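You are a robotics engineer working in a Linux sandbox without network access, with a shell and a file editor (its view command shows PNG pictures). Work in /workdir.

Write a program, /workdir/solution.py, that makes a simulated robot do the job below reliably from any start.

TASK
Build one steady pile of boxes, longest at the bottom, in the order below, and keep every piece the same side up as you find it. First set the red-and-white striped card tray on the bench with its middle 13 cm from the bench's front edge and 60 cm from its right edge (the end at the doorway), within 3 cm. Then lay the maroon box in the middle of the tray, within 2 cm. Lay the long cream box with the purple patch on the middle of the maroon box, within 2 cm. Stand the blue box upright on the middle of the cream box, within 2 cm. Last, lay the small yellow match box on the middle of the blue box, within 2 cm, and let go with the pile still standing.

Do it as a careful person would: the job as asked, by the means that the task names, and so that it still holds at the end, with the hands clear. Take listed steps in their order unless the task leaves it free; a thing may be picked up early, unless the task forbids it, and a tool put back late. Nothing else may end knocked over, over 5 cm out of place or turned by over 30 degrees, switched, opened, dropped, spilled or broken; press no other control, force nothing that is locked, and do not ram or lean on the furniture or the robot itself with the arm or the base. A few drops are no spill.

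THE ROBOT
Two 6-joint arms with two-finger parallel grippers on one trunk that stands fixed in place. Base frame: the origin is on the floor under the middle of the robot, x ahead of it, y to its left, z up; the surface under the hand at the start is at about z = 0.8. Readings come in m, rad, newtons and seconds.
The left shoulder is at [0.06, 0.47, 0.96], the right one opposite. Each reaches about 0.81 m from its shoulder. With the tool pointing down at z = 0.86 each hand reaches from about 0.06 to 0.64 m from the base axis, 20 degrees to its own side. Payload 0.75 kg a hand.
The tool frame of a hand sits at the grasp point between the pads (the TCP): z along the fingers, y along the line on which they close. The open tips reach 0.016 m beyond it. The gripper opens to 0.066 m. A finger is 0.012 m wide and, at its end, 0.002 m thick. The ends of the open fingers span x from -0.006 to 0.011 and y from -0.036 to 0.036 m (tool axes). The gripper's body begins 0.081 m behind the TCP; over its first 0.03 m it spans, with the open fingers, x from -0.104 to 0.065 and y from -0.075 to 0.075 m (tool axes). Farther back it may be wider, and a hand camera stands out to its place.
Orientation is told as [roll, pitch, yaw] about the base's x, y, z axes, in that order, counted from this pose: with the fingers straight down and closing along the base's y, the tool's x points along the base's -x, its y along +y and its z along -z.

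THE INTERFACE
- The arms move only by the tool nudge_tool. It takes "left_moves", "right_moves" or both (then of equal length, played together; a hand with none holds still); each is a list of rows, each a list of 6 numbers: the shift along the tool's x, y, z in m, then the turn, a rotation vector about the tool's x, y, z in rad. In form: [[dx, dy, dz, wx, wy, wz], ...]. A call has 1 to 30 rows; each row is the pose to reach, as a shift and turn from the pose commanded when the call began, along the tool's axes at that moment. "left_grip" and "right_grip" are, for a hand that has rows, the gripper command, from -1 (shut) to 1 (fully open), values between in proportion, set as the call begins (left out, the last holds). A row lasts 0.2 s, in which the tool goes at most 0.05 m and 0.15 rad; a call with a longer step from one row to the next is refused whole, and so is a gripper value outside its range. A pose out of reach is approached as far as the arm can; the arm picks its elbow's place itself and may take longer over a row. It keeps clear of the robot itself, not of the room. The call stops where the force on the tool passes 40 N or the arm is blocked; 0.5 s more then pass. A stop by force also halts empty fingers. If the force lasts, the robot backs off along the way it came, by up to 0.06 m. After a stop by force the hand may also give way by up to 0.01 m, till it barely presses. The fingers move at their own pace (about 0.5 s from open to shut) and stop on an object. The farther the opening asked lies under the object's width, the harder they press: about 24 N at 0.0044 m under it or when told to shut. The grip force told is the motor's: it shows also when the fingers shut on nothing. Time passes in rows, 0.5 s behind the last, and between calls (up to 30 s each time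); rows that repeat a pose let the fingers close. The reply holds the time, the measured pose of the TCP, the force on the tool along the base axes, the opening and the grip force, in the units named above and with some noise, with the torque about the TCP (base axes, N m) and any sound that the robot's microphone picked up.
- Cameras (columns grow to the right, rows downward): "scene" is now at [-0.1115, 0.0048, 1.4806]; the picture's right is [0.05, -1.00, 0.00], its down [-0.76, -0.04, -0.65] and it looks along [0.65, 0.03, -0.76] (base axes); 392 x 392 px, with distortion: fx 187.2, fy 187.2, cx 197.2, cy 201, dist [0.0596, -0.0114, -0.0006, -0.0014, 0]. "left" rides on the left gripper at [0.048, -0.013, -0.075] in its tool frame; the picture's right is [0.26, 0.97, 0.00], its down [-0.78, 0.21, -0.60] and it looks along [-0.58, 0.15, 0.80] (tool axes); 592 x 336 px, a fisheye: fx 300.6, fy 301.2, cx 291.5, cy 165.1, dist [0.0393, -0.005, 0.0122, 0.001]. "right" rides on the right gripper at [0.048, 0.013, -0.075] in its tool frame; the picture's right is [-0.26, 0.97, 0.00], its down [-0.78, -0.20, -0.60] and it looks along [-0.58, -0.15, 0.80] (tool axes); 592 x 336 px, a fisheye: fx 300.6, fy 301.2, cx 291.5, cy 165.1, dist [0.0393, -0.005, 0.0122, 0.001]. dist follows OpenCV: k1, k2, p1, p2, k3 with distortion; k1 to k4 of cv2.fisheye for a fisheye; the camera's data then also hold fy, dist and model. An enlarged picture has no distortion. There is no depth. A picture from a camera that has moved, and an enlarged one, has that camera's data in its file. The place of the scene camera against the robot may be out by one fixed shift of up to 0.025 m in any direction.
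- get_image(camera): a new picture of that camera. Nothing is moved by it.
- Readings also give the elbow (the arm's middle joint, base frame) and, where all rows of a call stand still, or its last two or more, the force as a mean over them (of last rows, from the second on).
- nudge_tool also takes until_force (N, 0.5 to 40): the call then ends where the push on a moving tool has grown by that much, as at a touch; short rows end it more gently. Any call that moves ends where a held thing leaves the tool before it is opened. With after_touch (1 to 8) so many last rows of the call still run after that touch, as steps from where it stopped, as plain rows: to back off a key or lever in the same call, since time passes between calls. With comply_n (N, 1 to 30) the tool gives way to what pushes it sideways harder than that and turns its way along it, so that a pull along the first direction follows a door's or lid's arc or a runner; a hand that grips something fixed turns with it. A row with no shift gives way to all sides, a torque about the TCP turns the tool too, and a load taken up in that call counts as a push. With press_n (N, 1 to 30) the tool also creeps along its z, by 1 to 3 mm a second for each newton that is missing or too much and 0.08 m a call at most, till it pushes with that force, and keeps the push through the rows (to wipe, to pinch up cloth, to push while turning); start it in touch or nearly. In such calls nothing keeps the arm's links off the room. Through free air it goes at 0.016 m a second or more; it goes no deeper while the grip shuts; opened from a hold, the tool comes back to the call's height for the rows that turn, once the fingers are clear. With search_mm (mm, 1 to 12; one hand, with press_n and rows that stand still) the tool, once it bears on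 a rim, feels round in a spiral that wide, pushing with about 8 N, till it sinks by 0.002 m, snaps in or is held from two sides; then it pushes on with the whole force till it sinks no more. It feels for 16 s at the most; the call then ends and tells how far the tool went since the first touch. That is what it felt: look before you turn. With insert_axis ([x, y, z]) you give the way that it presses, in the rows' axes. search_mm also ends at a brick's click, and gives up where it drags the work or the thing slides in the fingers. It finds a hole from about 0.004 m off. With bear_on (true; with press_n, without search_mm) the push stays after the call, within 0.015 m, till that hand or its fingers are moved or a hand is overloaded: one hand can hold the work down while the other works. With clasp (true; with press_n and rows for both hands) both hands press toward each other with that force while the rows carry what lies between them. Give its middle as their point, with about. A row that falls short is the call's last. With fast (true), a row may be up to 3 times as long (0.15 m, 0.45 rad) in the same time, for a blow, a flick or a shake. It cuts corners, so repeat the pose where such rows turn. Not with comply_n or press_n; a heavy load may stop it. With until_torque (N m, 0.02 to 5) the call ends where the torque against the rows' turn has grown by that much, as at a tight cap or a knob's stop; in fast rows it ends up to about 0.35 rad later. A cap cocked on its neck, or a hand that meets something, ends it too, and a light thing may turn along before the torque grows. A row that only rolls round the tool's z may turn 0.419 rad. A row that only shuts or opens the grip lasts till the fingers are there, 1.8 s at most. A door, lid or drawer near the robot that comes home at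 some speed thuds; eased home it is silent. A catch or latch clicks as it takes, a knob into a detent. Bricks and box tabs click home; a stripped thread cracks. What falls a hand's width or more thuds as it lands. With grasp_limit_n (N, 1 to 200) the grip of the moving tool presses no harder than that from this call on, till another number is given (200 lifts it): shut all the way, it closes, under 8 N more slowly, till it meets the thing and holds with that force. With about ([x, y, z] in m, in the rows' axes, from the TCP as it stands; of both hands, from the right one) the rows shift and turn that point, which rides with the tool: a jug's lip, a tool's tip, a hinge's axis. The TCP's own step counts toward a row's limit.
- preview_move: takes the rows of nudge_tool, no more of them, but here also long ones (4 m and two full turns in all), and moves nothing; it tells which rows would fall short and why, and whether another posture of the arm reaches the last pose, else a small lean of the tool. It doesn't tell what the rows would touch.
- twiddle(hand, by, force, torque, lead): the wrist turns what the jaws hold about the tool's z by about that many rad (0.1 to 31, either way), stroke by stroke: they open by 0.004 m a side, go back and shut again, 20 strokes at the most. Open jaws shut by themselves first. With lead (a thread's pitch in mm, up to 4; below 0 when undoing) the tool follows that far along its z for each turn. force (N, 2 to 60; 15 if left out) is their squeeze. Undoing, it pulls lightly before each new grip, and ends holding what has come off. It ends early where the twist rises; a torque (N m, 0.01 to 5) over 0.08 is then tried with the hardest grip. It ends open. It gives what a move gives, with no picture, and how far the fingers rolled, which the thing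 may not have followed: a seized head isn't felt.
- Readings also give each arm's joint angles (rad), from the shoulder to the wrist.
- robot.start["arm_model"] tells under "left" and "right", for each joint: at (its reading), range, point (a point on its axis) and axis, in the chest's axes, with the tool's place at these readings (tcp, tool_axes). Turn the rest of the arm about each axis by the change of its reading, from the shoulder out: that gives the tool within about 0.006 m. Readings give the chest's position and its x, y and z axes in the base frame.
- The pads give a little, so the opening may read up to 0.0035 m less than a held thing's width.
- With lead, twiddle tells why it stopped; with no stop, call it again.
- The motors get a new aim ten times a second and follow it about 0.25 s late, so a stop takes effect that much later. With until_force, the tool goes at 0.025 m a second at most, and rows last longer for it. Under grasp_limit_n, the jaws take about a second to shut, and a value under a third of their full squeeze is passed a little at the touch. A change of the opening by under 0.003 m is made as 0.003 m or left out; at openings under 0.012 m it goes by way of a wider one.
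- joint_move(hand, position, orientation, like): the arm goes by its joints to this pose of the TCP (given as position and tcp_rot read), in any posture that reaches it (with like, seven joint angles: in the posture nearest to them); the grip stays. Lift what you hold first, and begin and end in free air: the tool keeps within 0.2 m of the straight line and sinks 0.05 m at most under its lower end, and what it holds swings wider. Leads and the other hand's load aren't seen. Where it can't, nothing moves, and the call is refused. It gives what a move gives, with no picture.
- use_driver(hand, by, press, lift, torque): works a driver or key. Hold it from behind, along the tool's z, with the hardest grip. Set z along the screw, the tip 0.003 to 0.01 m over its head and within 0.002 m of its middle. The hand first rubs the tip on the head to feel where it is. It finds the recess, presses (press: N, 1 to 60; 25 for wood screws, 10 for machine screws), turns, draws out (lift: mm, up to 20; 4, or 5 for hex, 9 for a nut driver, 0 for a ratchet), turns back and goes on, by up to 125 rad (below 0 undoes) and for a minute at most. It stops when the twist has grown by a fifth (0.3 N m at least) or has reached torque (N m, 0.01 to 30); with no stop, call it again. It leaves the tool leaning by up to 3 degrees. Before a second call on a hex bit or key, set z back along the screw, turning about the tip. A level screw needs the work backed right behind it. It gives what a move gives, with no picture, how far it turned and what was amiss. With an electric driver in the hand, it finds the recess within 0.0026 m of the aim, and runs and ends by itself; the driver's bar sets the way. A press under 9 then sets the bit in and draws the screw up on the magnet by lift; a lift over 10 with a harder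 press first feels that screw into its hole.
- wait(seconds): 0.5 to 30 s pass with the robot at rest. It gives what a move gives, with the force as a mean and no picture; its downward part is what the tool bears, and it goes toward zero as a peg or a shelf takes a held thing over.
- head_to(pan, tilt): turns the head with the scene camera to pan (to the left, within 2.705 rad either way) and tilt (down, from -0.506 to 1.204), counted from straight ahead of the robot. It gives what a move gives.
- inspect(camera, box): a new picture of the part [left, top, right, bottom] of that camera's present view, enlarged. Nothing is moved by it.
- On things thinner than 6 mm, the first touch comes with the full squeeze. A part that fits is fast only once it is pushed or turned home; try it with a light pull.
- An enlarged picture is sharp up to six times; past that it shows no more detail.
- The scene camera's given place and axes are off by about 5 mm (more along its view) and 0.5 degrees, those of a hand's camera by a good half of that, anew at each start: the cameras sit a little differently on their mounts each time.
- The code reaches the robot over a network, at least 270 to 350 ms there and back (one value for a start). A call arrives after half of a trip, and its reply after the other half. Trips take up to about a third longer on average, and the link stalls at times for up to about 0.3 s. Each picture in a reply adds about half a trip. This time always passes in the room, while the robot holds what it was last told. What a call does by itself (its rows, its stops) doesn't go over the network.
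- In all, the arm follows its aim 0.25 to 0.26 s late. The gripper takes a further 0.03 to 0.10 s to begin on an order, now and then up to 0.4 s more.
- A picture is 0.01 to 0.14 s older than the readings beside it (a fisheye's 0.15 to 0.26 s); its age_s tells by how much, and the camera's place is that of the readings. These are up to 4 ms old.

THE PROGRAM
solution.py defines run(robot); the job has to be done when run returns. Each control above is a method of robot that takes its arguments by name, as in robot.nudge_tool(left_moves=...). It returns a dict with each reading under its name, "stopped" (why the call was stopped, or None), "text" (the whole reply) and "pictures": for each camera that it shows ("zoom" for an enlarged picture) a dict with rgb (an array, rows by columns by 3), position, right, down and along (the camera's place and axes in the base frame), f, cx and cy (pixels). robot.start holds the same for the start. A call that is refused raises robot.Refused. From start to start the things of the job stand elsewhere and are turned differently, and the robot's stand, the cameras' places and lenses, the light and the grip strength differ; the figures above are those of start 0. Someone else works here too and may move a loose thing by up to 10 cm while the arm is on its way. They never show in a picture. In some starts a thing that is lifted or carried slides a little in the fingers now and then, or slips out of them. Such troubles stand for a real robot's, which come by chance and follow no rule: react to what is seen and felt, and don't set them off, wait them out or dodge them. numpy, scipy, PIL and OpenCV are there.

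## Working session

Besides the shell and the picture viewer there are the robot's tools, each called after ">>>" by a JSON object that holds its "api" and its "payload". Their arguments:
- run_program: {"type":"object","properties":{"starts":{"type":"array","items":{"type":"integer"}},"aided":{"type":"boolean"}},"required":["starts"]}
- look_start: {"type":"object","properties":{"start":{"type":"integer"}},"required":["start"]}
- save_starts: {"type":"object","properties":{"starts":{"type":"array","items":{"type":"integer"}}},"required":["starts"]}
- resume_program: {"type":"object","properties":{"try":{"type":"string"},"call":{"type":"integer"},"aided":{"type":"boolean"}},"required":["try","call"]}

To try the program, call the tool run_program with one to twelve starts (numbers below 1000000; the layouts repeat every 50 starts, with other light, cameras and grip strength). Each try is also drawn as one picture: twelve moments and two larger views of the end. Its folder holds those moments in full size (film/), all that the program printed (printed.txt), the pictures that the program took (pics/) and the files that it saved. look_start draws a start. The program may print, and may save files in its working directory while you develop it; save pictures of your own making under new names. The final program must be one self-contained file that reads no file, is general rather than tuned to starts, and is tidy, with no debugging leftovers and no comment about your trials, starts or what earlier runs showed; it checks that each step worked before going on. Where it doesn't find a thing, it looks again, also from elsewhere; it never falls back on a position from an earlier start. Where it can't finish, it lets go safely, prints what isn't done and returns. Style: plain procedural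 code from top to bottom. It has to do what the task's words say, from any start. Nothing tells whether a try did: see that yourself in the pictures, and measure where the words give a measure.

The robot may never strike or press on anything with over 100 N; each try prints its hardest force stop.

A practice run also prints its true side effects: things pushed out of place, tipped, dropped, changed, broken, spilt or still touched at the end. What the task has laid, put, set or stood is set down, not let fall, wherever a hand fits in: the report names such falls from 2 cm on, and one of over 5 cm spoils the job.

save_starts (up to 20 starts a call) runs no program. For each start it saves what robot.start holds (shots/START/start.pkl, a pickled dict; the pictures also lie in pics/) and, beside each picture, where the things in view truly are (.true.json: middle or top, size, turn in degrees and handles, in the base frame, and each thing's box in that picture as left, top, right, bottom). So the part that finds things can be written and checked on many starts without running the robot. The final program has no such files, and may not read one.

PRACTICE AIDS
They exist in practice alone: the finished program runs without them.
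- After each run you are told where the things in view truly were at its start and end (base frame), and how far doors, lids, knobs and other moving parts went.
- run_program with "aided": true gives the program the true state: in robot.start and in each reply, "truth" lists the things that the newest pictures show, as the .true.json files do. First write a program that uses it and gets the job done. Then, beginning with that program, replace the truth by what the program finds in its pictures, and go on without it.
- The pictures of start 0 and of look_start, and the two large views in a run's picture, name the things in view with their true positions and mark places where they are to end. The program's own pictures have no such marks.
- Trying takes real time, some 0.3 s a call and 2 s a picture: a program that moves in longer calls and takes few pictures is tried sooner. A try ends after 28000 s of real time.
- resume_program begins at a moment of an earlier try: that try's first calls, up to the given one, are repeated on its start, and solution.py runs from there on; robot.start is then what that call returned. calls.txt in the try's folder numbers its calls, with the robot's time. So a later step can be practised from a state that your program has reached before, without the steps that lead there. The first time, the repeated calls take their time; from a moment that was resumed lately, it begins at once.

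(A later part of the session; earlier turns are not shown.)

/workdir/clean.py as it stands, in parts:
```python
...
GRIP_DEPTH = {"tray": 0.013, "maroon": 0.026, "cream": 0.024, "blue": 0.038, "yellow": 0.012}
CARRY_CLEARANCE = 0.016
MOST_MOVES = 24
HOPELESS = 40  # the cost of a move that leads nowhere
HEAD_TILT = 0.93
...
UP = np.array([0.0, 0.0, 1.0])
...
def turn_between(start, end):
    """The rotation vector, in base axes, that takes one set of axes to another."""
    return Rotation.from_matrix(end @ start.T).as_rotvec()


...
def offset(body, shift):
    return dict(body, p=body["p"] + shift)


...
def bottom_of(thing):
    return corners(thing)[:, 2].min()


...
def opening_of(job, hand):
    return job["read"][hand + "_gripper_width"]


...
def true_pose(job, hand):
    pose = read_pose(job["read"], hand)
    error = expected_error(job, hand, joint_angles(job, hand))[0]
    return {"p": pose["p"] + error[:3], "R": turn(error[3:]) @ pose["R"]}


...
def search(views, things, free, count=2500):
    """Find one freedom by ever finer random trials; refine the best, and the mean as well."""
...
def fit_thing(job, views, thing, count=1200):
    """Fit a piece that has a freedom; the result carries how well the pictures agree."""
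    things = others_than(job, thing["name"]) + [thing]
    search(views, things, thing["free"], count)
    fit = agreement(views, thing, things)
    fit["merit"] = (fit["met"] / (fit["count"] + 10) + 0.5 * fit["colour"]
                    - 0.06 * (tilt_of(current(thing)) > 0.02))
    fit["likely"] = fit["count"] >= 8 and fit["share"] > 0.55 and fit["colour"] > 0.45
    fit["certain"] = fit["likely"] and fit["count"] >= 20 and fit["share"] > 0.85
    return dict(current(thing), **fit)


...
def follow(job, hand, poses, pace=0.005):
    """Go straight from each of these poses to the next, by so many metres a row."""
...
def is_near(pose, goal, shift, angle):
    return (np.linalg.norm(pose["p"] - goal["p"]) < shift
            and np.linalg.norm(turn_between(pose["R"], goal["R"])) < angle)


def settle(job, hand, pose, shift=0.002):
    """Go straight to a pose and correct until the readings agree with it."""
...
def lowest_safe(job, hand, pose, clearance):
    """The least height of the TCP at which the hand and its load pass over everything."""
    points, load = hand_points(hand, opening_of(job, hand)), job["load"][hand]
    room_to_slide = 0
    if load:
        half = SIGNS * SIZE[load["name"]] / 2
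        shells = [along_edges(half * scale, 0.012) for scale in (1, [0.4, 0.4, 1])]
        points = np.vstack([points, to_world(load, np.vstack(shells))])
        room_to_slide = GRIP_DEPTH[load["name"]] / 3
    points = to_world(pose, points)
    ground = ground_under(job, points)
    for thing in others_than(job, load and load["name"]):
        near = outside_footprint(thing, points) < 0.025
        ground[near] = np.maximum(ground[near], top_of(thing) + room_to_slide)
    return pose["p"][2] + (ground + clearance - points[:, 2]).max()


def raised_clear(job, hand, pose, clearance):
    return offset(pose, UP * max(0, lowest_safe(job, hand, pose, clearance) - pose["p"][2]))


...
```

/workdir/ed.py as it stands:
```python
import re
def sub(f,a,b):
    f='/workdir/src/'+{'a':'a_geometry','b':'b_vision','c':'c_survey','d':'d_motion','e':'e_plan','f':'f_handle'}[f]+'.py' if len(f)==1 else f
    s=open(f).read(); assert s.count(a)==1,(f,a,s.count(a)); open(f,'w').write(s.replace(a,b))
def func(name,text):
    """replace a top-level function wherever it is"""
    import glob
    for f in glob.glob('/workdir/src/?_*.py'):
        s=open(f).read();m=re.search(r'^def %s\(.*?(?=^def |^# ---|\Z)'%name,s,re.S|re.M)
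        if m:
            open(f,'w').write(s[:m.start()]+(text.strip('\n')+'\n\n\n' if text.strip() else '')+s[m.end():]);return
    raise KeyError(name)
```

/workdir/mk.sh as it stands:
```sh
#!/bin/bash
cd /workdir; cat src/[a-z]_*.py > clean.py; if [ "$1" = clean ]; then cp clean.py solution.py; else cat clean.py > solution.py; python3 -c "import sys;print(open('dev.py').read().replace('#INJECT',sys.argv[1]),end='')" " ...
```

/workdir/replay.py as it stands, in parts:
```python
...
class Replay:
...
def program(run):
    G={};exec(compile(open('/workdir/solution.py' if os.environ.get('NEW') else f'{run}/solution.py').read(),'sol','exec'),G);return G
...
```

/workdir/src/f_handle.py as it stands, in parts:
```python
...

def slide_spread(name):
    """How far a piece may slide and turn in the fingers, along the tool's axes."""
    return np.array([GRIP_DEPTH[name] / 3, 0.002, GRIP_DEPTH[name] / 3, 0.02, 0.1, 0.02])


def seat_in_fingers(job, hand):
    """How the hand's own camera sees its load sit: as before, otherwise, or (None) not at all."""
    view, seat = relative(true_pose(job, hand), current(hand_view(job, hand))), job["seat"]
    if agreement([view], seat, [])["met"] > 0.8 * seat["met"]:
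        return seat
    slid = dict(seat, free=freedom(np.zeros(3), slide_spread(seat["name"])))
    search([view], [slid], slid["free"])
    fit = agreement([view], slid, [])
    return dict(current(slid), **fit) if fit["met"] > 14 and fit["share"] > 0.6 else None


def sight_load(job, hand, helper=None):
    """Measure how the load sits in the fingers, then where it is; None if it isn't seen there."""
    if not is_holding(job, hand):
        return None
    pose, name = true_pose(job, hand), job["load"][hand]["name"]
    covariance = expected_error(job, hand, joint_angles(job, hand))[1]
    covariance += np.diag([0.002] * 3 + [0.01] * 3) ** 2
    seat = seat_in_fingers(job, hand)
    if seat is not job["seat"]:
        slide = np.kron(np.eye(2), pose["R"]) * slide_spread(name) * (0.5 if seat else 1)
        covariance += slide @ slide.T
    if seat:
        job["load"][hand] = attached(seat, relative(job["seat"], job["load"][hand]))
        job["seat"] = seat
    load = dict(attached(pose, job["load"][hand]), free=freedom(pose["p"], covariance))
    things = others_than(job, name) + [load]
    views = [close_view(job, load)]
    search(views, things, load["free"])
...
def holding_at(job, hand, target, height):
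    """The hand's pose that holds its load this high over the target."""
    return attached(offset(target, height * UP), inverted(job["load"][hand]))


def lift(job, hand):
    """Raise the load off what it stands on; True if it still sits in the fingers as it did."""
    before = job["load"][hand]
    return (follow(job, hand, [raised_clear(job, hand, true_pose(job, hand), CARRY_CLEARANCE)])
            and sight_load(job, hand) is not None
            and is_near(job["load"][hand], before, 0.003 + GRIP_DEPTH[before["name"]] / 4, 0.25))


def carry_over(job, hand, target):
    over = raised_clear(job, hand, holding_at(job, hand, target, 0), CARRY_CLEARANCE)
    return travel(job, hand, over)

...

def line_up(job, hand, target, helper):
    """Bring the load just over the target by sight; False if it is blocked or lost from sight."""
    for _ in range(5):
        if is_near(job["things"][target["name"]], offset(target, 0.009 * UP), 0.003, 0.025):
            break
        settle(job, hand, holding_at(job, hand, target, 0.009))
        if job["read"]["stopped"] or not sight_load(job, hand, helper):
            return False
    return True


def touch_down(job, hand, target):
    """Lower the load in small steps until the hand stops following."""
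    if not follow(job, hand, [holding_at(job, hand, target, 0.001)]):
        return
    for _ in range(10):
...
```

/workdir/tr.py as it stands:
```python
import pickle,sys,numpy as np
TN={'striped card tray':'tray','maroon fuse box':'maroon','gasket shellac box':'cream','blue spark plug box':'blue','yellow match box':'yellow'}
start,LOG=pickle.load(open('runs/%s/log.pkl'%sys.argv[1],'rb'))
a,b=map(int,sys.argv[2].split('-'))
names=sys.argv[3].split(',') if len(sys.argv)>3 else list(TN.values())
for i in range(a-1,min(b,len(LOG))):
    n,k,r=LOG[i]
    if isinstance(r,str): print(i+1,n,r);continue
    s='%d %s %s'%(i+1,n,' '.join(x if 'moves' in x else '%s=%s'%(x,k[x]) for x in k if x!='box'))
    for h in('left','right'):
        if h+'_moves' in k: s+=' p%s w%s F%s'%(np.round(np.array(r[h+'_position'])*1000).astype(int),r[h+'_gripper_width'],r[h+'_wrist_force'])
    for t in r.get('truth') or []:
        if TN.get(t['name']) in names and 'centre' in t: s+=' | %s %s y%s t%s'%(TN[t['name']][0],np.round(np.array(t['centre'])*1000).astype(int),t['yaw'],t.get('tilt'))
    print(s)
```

```bash
cd /workdir && sed -n '/PLAN tray/,/PLAN maroon/p' runs/016_start63/notes.txt | grep -v ' seen [cbmy]' | cut -c1-180 | head -30; python3 tr.py 016_start63 118-140 tray | grep -v 'get_image\|inspect';  sed -n '/PLAN tray/,/PLAN maroon/p' runs/016_start67/notes.txt | grep -v ' seen [cbmy]' | cut -c1-180 | head -12; python3 tr.py 016_start67 118-128 tray | grep -v 'get_image\|inspect'
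```

```text
111 PLAN tray left cost 1.9 lean 25 head 0>-90 reach 0.300>0.550 bend 0.41>0.75 open 0.030 to [350.3 -43.9 810.2] 
113   still_there tray True
114   sight  left innov [ 4.   7.6 -0.6] [ 0.5 -0.4  1.1] 34/34 c0.97
116   settle True [-2.6 -0.2 -0.1] 0.4
117   sight  left innov [0.1 0.2 0.9] [-0.1  0.1  0.2] 21/22 c0.78
118   settle True [ 0.  -0.6 -0.5] 0.3
119   settle True [ 0.1 -0.1  0.9] 0.2
121  pick_up True width 0.002
124   load tray [287.2 161.8 832.2] yaw 180.0 tilt 0.9 | err [-9.8 14.8  2.2] yaw -0.0 truetilt 1 64/67 c0.79 w 0.002
124   lift False
126   touch [ 1.8 -0.2  2.3] [0.4, -2.1, 16.1]
136    seen tray [292.7 154.1 810.2] yaw 179.7 tilt 0.0 | err [-8.3 13.1  0.2] yaw -0.3 truetilt 0 64/66 c0.69
136 PLAN tray left cost 2.1 lean 10 head -0>-90 reach 0.424>0.538 bend 0.74>0.87 open 0.030 to [350.3 -43.9 810.2] 
138   still_there tray False
138  pick_up False width 0.066
144    seen tray [292.8 154.1 810.2] yaw 179.7 tilt 0.0 | err [-8.2 13.1  0.2] yaw -0.3 truetilt 0 63/66 c0.69
144 PLAN tray left cost 2.1 lean 30 head -0>-90 reach 0.394>0.475 bend 0.51>0.49 open 0.030 to [350.3 -43.9 810.2] 
146   still_there tray True
147   sight  left innov [ 3.5 -0.  -0.5] [ 0.1  0.4 -0.1] 51/51 c0.61
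149   settle True [ 0.8 -0.8  0.9] 0.3
150   sight  left innov [-0.   0.1 -0.2] [ 0.1 -0.1  0.1] 18/18 c0.97
151   settle True [-0.1  0.4 -1.1] 0.4
152   settle True [-0.2 -1.1  0.2] 0.2
154  pick_up True width 0.002
157   load tray [291.2 154.5 828. ] yaw 179.9 tilt 1.7 | err [-8.8 12.5  0. ] yaw -0.1 truetilt 1 35/36 c0.85 w 0.002
160   load tray [348.5 -42.7 821.6] yaw 90.9 tilt 0.2 | err [-7.5  6.3 -0.4] yaw 0.9 truetilt 1 25/31 c0.98 w 0.002
161   settle True [-0.1  0.5  0.5] 0.3
163   load tray [350.3 -43.6 819.9] yaw 90.4 tilt 0.2 | err [-7.7  6.4 -0.1] yaw 0.4 truetilt 1 25/31 c0.98 w 0.002
165   touch [ 1.1 -2.9  1.9] [-4.7, 6.8, 6.3]
167   load tray [351.5 -46.6 811.9] yaw 90.2 tilt 0.2 | err [-7.5  6.4 -0.1] yaw 0.2 truetilt 1 25/31 c1.00 w 0.002
118 nudge_tool left_moves p[281 188 847] w0.0296 F[-6.9, 9.6, 4.1] | t [296 142 810] y0.0 t0
119 nudge_tool left_moves p[291 189 828] w0.0296 F[-6.1, 9.5, 3.9] | t [296 142 810] y0.0 t0
120 nudge_tool left_moves left_grip=-1.0 p[292 188 828] w0.002 F[-3.9, 4.8, 4.6] | t [297 149 811] y0.0 t0
122 nudge_tool left_moves p[292 186 847] w0.002 F[-1.6, 0.8, -10.2] | t [297 148 830] y0.0 t1
125 nudge_tool left_moves p[294 181 827] w0.002 F[-8.8, 17.4, 12.5] | t [300 143 810] y0.0 t0
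126 nudge_tool left_moves p[294 180 827] w0.002 F[0.4, -2.1, 16.1] | t [301 142 810] y0.0 t0
127 nudge_tool left_moves p[295 179 827] w0.002 F[1.4, -2.8, 3.6] | t [301 141 811] y0.0 t0
128 nudge_tool left_moves left_grip=-0.09090909090909094 p[294 179 827] w0.03 F[-0.3, 5.1, 0.0] | t [301 141 810] y0.0 t0
129 nudge_tool left_moves p[272 180 870] w0.03 F[1.3, 1.2, -10.8] | t [301 141 810] y0.0 t0
130 nudge_tool left_moves p[ 309  406 1097] w0.03 F[-8.7, 1.5, -9.0] | t [301 141 810] y0.0 t0
131 nudge_tool left_moves left_grip=1.0 p[ 309  406 1098] w0.066 F[-9.3, 2.4, -9.8] | t [301 141 810] y0.0 t0
137 nudge_tool left_moves p[239  77 899] w0.066 F[-4.9, 13.8, 0.9] | t [301 141 810] y0.0 t0
139 nudge_tool left_moves p[ 307  405 1100] w0.066 F[-9.2, 1.4, -9.3] | t [301 141 810] y0.0 t0
116 PLAN tray left cost 1.0 lean 20 head 1>-90 reach 0.336>0.521 bend 0.45>0.76 open 0.030 to [357.6  18.1 810.2] 
118   still_there tray True
119   sight  left innov [-2.   0.9 -1.3] [0.1 0.1 0.1] 34/35 c0.92
121   settle True [ 0.4 -1.8  1.2] 0.6
122   sight  left innov [1.  1.  0.4] [-0.   0.1 -0. ] 18/19 c1.00
126   settle False [ 2.6 -2.   6.6] 1.2
127  pick_up False width 0.03
134    seen tray [386.9 205.6 810.2] yaw 0.6 tilt 0.0 | err [-2.1 16.6  0.2] yaw 0.6 truetilt 0 103/109 c0.95
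134 PLAN tray left cost 1.5 lean 25 head 1>-90 reach 0.403>0.441 bend 0.52>0.52 open 0.030 to [357.6  18.1 810.2] 
136   still_there tray True
137   sight  left innov [-2.  -0.3 -1. ] [-0.  -0.2 -0.1] 45/51 c0.83
139   settle True [-1.6 -1.4 -1. ] 0.2
120 nudge_tool left_moves left_grip=-0.09090909090909094 p[322 242 879] w0.03 F[2.2, -1.9, 5.2] | t [389 189 810] y0.0 t0
121 nudge_tool left_moves p[382 242 855] w0.03 F[-8.6, 6.5, 3.0] | t [389 189 810] y0.0 t0
123 nudge_tool left_moves p[385 242 848] w0.03 F[-8.0, 5.6, 3.6] | t [389 189 810] y0.0 t0
124 nudge_tool left_moves p[383 245 845] w0.03 F[1.6, -1.7, 3.9] | t [389 189 810] y0.0 t0
125 nudge_tool left_moves p[382 245 844] w0.03 F[-2.5, 0.3, 4.4] | t [389 189 810] y0.0 t0
126 nudge_tool left_moves p[386 241 853] w0.03 F[2.9, -1.4, -6.0] | t [389 189 810] y0.0 t0
127 nudge_tool left_moves p[369 242 902] w0.03 F[2.5, 0.0, -8.9] | t [389 189 810] y0.0 t0
128 nudge_tool left_moves p[ 304  406 1102] w0.03 F[0.6, -2.5, -7.5] | t [389 189 810] y0.0 t0
```

```bash
cd /workdir && cat > t26.py <<'EOF'
import sys,glob,numpy as np
from replay import *
run=glob.glob(f'/workdir/runs/{sys.argv[1]}*')[0];a,b=map(int,sys.argv[2].split('-'))
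G=program(run);r=Replay(run,b)
ft=G['fit_thing']
def fit_thing(job,views,t,*k):
    f=ft(job,views,t,*k)
    if a<=r.k<=b and (len(sys.argv)<4 or t['name'] in sys.argv[3]): print(r.k,sys._getframe(1).f_code.co_name,G['show'](f),G['fitstr'](f),'merit %.2f'%f['merit'],f['likely'],f['certain'])
    return f
G['fit_thing']=fit_thing
try: G['run'](r)
except Done: pass
EOF
python3 t26.py 016_start63 100-138 tray; H=400 python3 replay.py 016_start63 113-114,117,138 fit_thing,sight_hand
```

```text
107 fit_standing tray [288.1 155.4 810.2] yaw -180.0 tilt 0.0 | err [-7.9 13.4  0.2] yaw 0.0 truetilt 0 64/66 c0.61 merit 1.16 True True
107 fit_standing tray [288.1 148.7 810.2] yaw 0.0 tilt 0.0 | err [-7.9  6.7  0.2] yaw 0.0 truetilt 0 64/66 c0.58 merit 1.15 True True
113 still_there tray [288.  155.4 810.2] yaw -179.9 tilt 0.0 | err [-8.  13.4  0.2] yaw 0.1 truetilt 0 51/52 c0.46 merit 1.07 True True
132 fit_standing tray [292.7 154.1 810.2] yaw 179.7 tilt 0.0 | err [-8.3 13.1  0.2] yaw -0.3 truetilt 0 64/66 c0.69 merit 1.19 True True
132 fit_standing tray [292.7 147.4 810.2] yaw -0.3 tilt 0.0 | err [-8.3  6.4  0.2] yaw -0.3 truetilt 0 65/66 c0.63 merit 1.17 True True
138 still_there tray [292.9 154.2 810.2] yaw 179.7 tilt 0.0 | err [-8.1 13.2  0.2] yaw -0.3 truetilt 0 37/39 c0.44 merit 0.98 False False
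138 fit_standing tray [254.5 108.9 810.2] yaw 91.3 tilt 0.0 | err [-46.5 -32.1   0.2] yaw -88.7 truetilt 0 40/49 c0.32 merit 0.84 False False
138 fit_standing tray [254.5 108.3 810.2] yaw -88.5 tilt 0.0 | err [-46.5 -32.7   0.2] yaw -88.5 truetilt 0 33/48 c0.32 merit 0.74 False False
138 fit_standing tray [276.8 171.9 810.2] yaw 30.2 tilt 0.0 | err [-24.2  30.9   0.2] yaw 30.2 truetilt 0 26/51 c0.36 merit 0.61 False False
138 fit_standing tray [277.  171.8 810.2] yaw -149.7 tilt 0.0 | err [-24.   30.8   0.2] yaw 30.3 truetilt 0 25/48 c0.37 merit 0.62 False False
138 fit_standing tray [251.7 173.6 810.2] yaw 92.1 tilt 0.0 | err [-49.3  32.6   0.2] yaw -87.9 truetilt 0 37/55 c0.31 merit 0.73 False False
138 fit_standing tray [251.5 173.6 810.2] yaw -88.1 tilt 0.0 | err [-49.5  32.6   0.2] yaw -88.1 truetilt 0 33/55 c0.31 merit 0.66 False False
4 pictures
```

View /workdir/v/a.png

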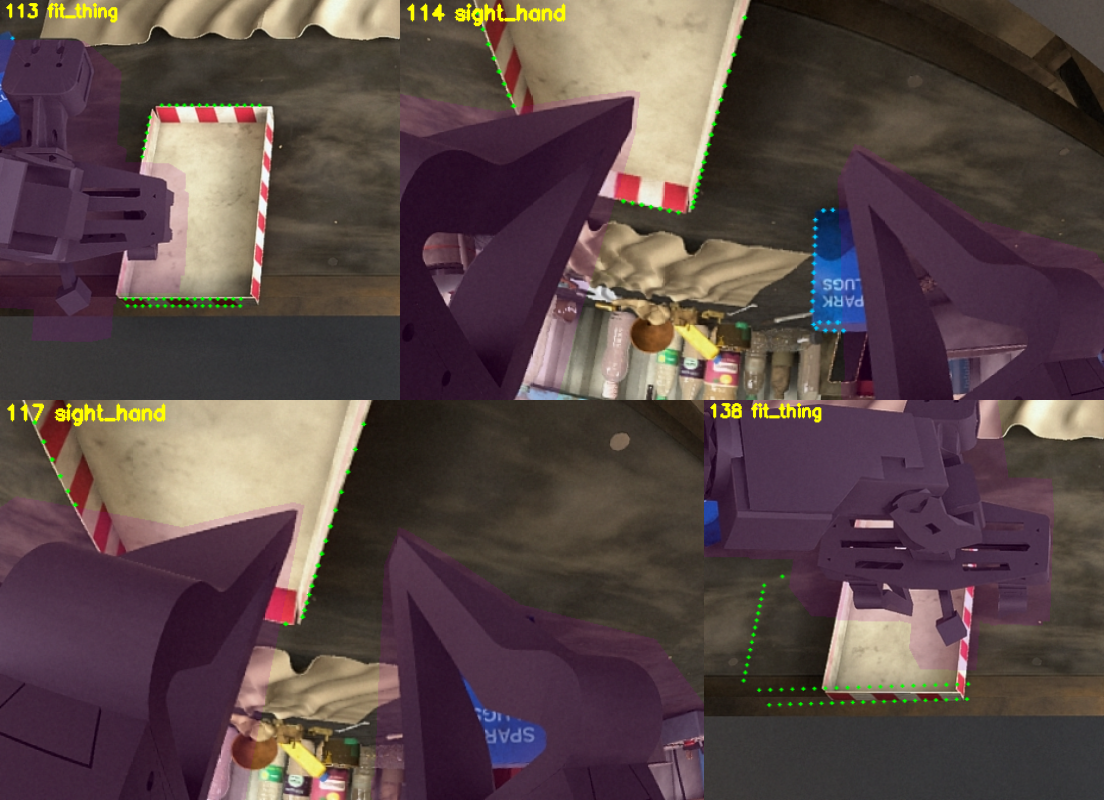

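```bash
cd /workdir && python3 - <<'EOF'
import glob,re,numpy as np
D={}
for f in glob.glob('runs/01[346]*/notes.txt'):
    for l in open(f):
        m=re.search(r'seen (\w+) .*truetilt (\S+) (\d+)/(\d+) c([\d.]+)',l)
        if m and m[2]=='0': D.setdefault(m[1],[]).append((float(m[5]),int(m[3])/max(int(m[4]),1),int(m[4]),f.split('/')[1],l.split()[0]))
for n,v in D.items():
    print(n,len(v),'colour pct',np.percentile([x[0] for x in v],[0,2,10,50]),'share',np.round(np.percentile([x[1] for x in v],[0,2,10,50]),2),'count',np.percentile([x[2] for x in v],[0,2,10,50]))
    print('   ',[(x[0],x[3],x[4]) for x in sorted(v)[:6]])
    print('   ',[(round(x[1],2),x[3],x[4]) for x in sorted(v,key=lambda x:x[1])[:6]])
EOF
cat t14.py | head -40
```

```text
tray 335 colour pct [0.61   0.6868 0.82   0.89  ] share [0.7  0.81 0.92 0.97] count [64. 64. 66. 84.]
    [(0.61, '016_start63', '111'), (0.61, '016_start63', '71'), (0.62, '016_start63', '34'), (0.64, '013_start13', '33'), (0.66, '013_start13', '110'), (0.67, '013_start13', '69')]
    [(0.7, '013_start23', '15'), (0.7, '013_start21', '15'), (0.75, '016_start65', '15'), (0.76, '016_start64', '15'), (0.76, '014_start50', '15'), (0.77, '016_start61', '16')]
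cream 334 colour pct [0.57  0.61  0.65  0.895] share [0.88 0.91 0.97 1.  ] count [44.   45.66 52.   70.  ]
    [(0.57, '013_start17', '33'), (0.57, '013_start17', '81'), (0.58, '016_start61', '34'), (0.6, '013_start17', '15'), (0.6, '013_start24', '161'), (0.6, '016_start61', '70')]
    [(0.88, '016_start63', '16'), (0.88, '016_start67', '15'), (0.89, '014_start27', '15'), (0.89, '013_start17', '15'), (0.9, '013_start22', '15'), (0.9, '014_start50', '15')]
blue 309 colour pct [0.79 0.81 0.94 1.  ] share [0.73 0.79 0.93 0.98] count [31.   39.32 44.8  60.  ]
    [(0.79, '016_start62', '316'), (0.8, '014_start50', '433'), (0.8, '016_start67', '332'), (0.8, '016_start69', '372'), (0.8, '013_start17', '387'), (0.8, '013_start20', '304')]
    [(0.73, '016_start64', '15'), (0.74, '014_start50', '15'), (0.74, '016_start60', '16'), (0.77, '016_start61', '16'), (0.77, '013_start23', '15'), (0.79, '013_start24', '15')]
maroon 328 colour pct [0.64 0.7  0.79 0.98] share [0.58 0.83 0.95 0.99] count [41.  44.  46.7 67. ]
    [(0.64, '014_start27', '238'), (0.68, '014_start27', '275'), (0.68, '016_start60', '346'), (0.69, '014_start26', '424'), (0.69, '014_start26', '465'), (0.69, '016_start60', '302')]
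    [(0.58, '016_start65', '15'), (0.68, '016_start62', '15'), (0.75, '016_start61', '16'), (0.75, '014_start50', '15'), (0.77, '013_start23', '15'), (0.8, '016_start60', '16')]
yellow 335 colour pct [0.58   0.6168 0.72   0.87  ] share [0.86 0.88 0.91 1.  ] count [26.  29.  32.4 36. ]
    [(0.58, '016_start66', '346'), (0.61, '016_start63', '178'), (0.61, '016_start63', '111'), (0.61, '016_start63', '136'), (0.61, '016_start63', '144'), (0.61, '016_start63', '235')]
    [(0.86, '014_start51', '15'), (0.87, '013_start16', '203'), (0.87, '013_start16', '274'), (0.87, '013_start16', '336'), (0.88, '013_start24', '161'), (0.88, '013_start24', '201')]
exec(open('devlib.py').read())
exec(open('dev.py').read())
class R: pass
for s in range(30):
    r=R();r.start=pickle.load(open(f'shots/{s}/start.pkl','rb'));job=new_job(r)
    tr=[t for c in ('scene','left','right') for t in json.load(open(f'shots/{s}/pics/000_{c}.true.json'))['things']]
    job['things']=truth_things(tr)
    if len(job['things'])<5: continue
    strip=[t['top'] for t in tr if t['name']=='bench front strip' and 'top' in t]
    if not strip: print('no strip',s);continue
    strip=strip[0]
    job['bench']['p']=np.array(strip)+[-.13,-.63,0];job['whole scene']={'p':np.array([-.12,0,1.47])}
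    globals()['is_bare']=lambda *a:True;globals()['wide_views']=lambda j:[]
    NOTES.clear();t0=time.time();TRUTH.clear()
    for k in range(12):
        name=next((n for n in ORDER if not is_in_place(job,n)),None)
        if not name:break
        p=next_plan(job,name)
        if not p:break
        job['things'][p['name']]=p['target']
    worst=[n for n in NOTES if 'cost' not in n or float(n.split('cost ')[1].split()[0])>7.5]
    print('==',s,mm(tray_goal(job)),'%.1fs'%(time.time()-t0),' '.join(n.split()[2][0]+n.split()[3][0].upper() for n in NOTES));print(*(NOTES if s<0 else worst),sep='\n',end='\n' if worst or s<0 else '')
```

```bash
cd /workdir && python3 - <<'EOF'
from ed import *
func('slide_spread','''
def slide_spread(job, hand):
    """How far the load may have slid and turned in the fingers. Askew, it spreads the jaws."""
    slide = GRIP_DEPTH[job["load"][hand]["name"]] / 3
    askew = 0.02 + abs(opening_of(job, hand) - job["grip width"]) / 0.02
    return np.array([slide, 0.002, slide, askew, 0.1, askew])
''')
sub('f','slide_spread(seat["name"])','slide_spread(job, hand)')
sub('f','slide_spread(name) * (0.5','slide_spread(job, hand) * (0.5')
sub('c','''    fit["likely"] = fit["count"] >= 8 and fit["share"] > 0.55 and fit["colour"] > 0.45
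''','''    fit["likely"] = (fit["count"] >= 8 and fit["share"] > 0.55
                     and fit["colour"] > max(0.3, 1.2 - fit["share"]))
''')
func('lift','''
def lift(job, hand):
    """Raise the load off what it stands on; True if it still sits in the fingers as it did."""
    before = job["load"][hand]
    if not (follow(job, hand, [raised_clear(job, hand, true_pose(job, hand), CARRY_CLEARANCE)])
            and sight_load(job, hand)):
        return False
    centred = dict(job["load"][hand], p=job["load"][hand]["p"].copy())
    centred["p"][1] = before["p"][1]
    return is_near(centred, before, 0.003 + GRIP_DEPTH[before["name"]] / 4, 0.25)
''')
EOF
./mk.sh; NEW=1 NOTES=1 H=380 python3 replay.py 016_start69 250-255 sight_load,seat_in_fingers
```

```text
1694 clean.py
252   !! seat ('[ 9.6  4.3 17.2]', array([-9.5,  1.9,  1. ]), '61/62 c0.30')
254   load blue [359.6  41.7 928.6] yaw 92.8 tilt 11.2 | err [-2.4 -8.3 -0.4] yaw -0.2 truetilt 10 70/73 c0.92 w 0.0518
255   still_there cream True
3 pictures
```

View /workdir/v/a.png

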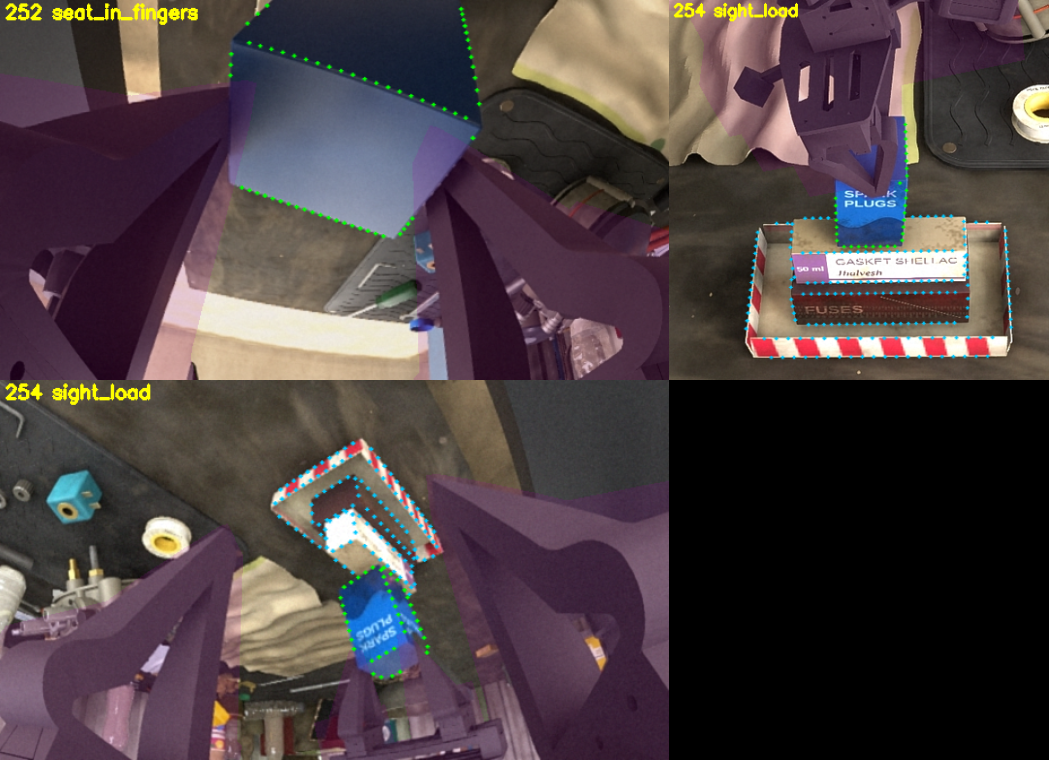

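```bash
cd /workdir && python3 - <<'EOF'
from ed import *
func('lift','''
def lift(job, hand):
    """Raise the load off what it stands on; True if it still sits in the fingers as it did."""
    before = job["load"][hand]
    if not (follow(job, hand, [raised_clear(job, hand, true_pose(job, hand), CARRY_CLEARANCE)])
            and sight_load(job, hand)):
        return False
    slid = job["load"][hand]["p"] - before["p"]
    turned = turn_between(before["R"], job["load"][hand]["R"])
    return (np.hypot(slid[0], slid[2]) < 0.003 + GRIP_DEPTH[before["name"]] / 4
            and np.linalg.norm(turned) < 0.25)
''')
func('line_up','''
def line_up(job, hand, target, helper):
    """Bring the load just over the target by sight; False if it is blocked or lost from sight."""
    for _ in range(5):
        load = job["things"][target["name"]]
        if is_near(load, offset(target, HOVER_HEIGHT * UP), 0.003, 0.025):
            break
        too_low = bottom_of(target) + HOVER_HEIGHT - bottom_of(load)
        if too_low > 0.005:
            settle(job, hand, offset(true_pose(job, hand), too_low * UP))
        settle(job, hand, holding_at(job, hand, target, HOVER_HEIGHT))
        if job["read"]["stopped"] or not sight_load(job, hand, helper):
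            return False
    return True
''')
sub('a','CARRY_CLEARANCE = 0.016\n','CARRY_CLEARANCE = 0.016\nHOVER_HEIGHT = 0.009\n')
sub('d','room_to_slide = GRIP_DEPTH[load["name"]] / 3','room_to_slide = GRIP_DEPTH[load["name"]] / 2')
EOF
./mk.sh "INJECT=[[(('maroon',True),'drop'),(('blue',True),'slide')],[(('maroon',True),'slide'),(('cream',True),'slide')],[(('tray',True),'drop'),(('cream',True),'drop'),(('yellow',True),'slide')],[(('tray',True),'slide'),(('blue',True),'drop'),(('yellow',True),'drop')]];MOST_MOVES=18"
```

```text
1700 clean.py
```

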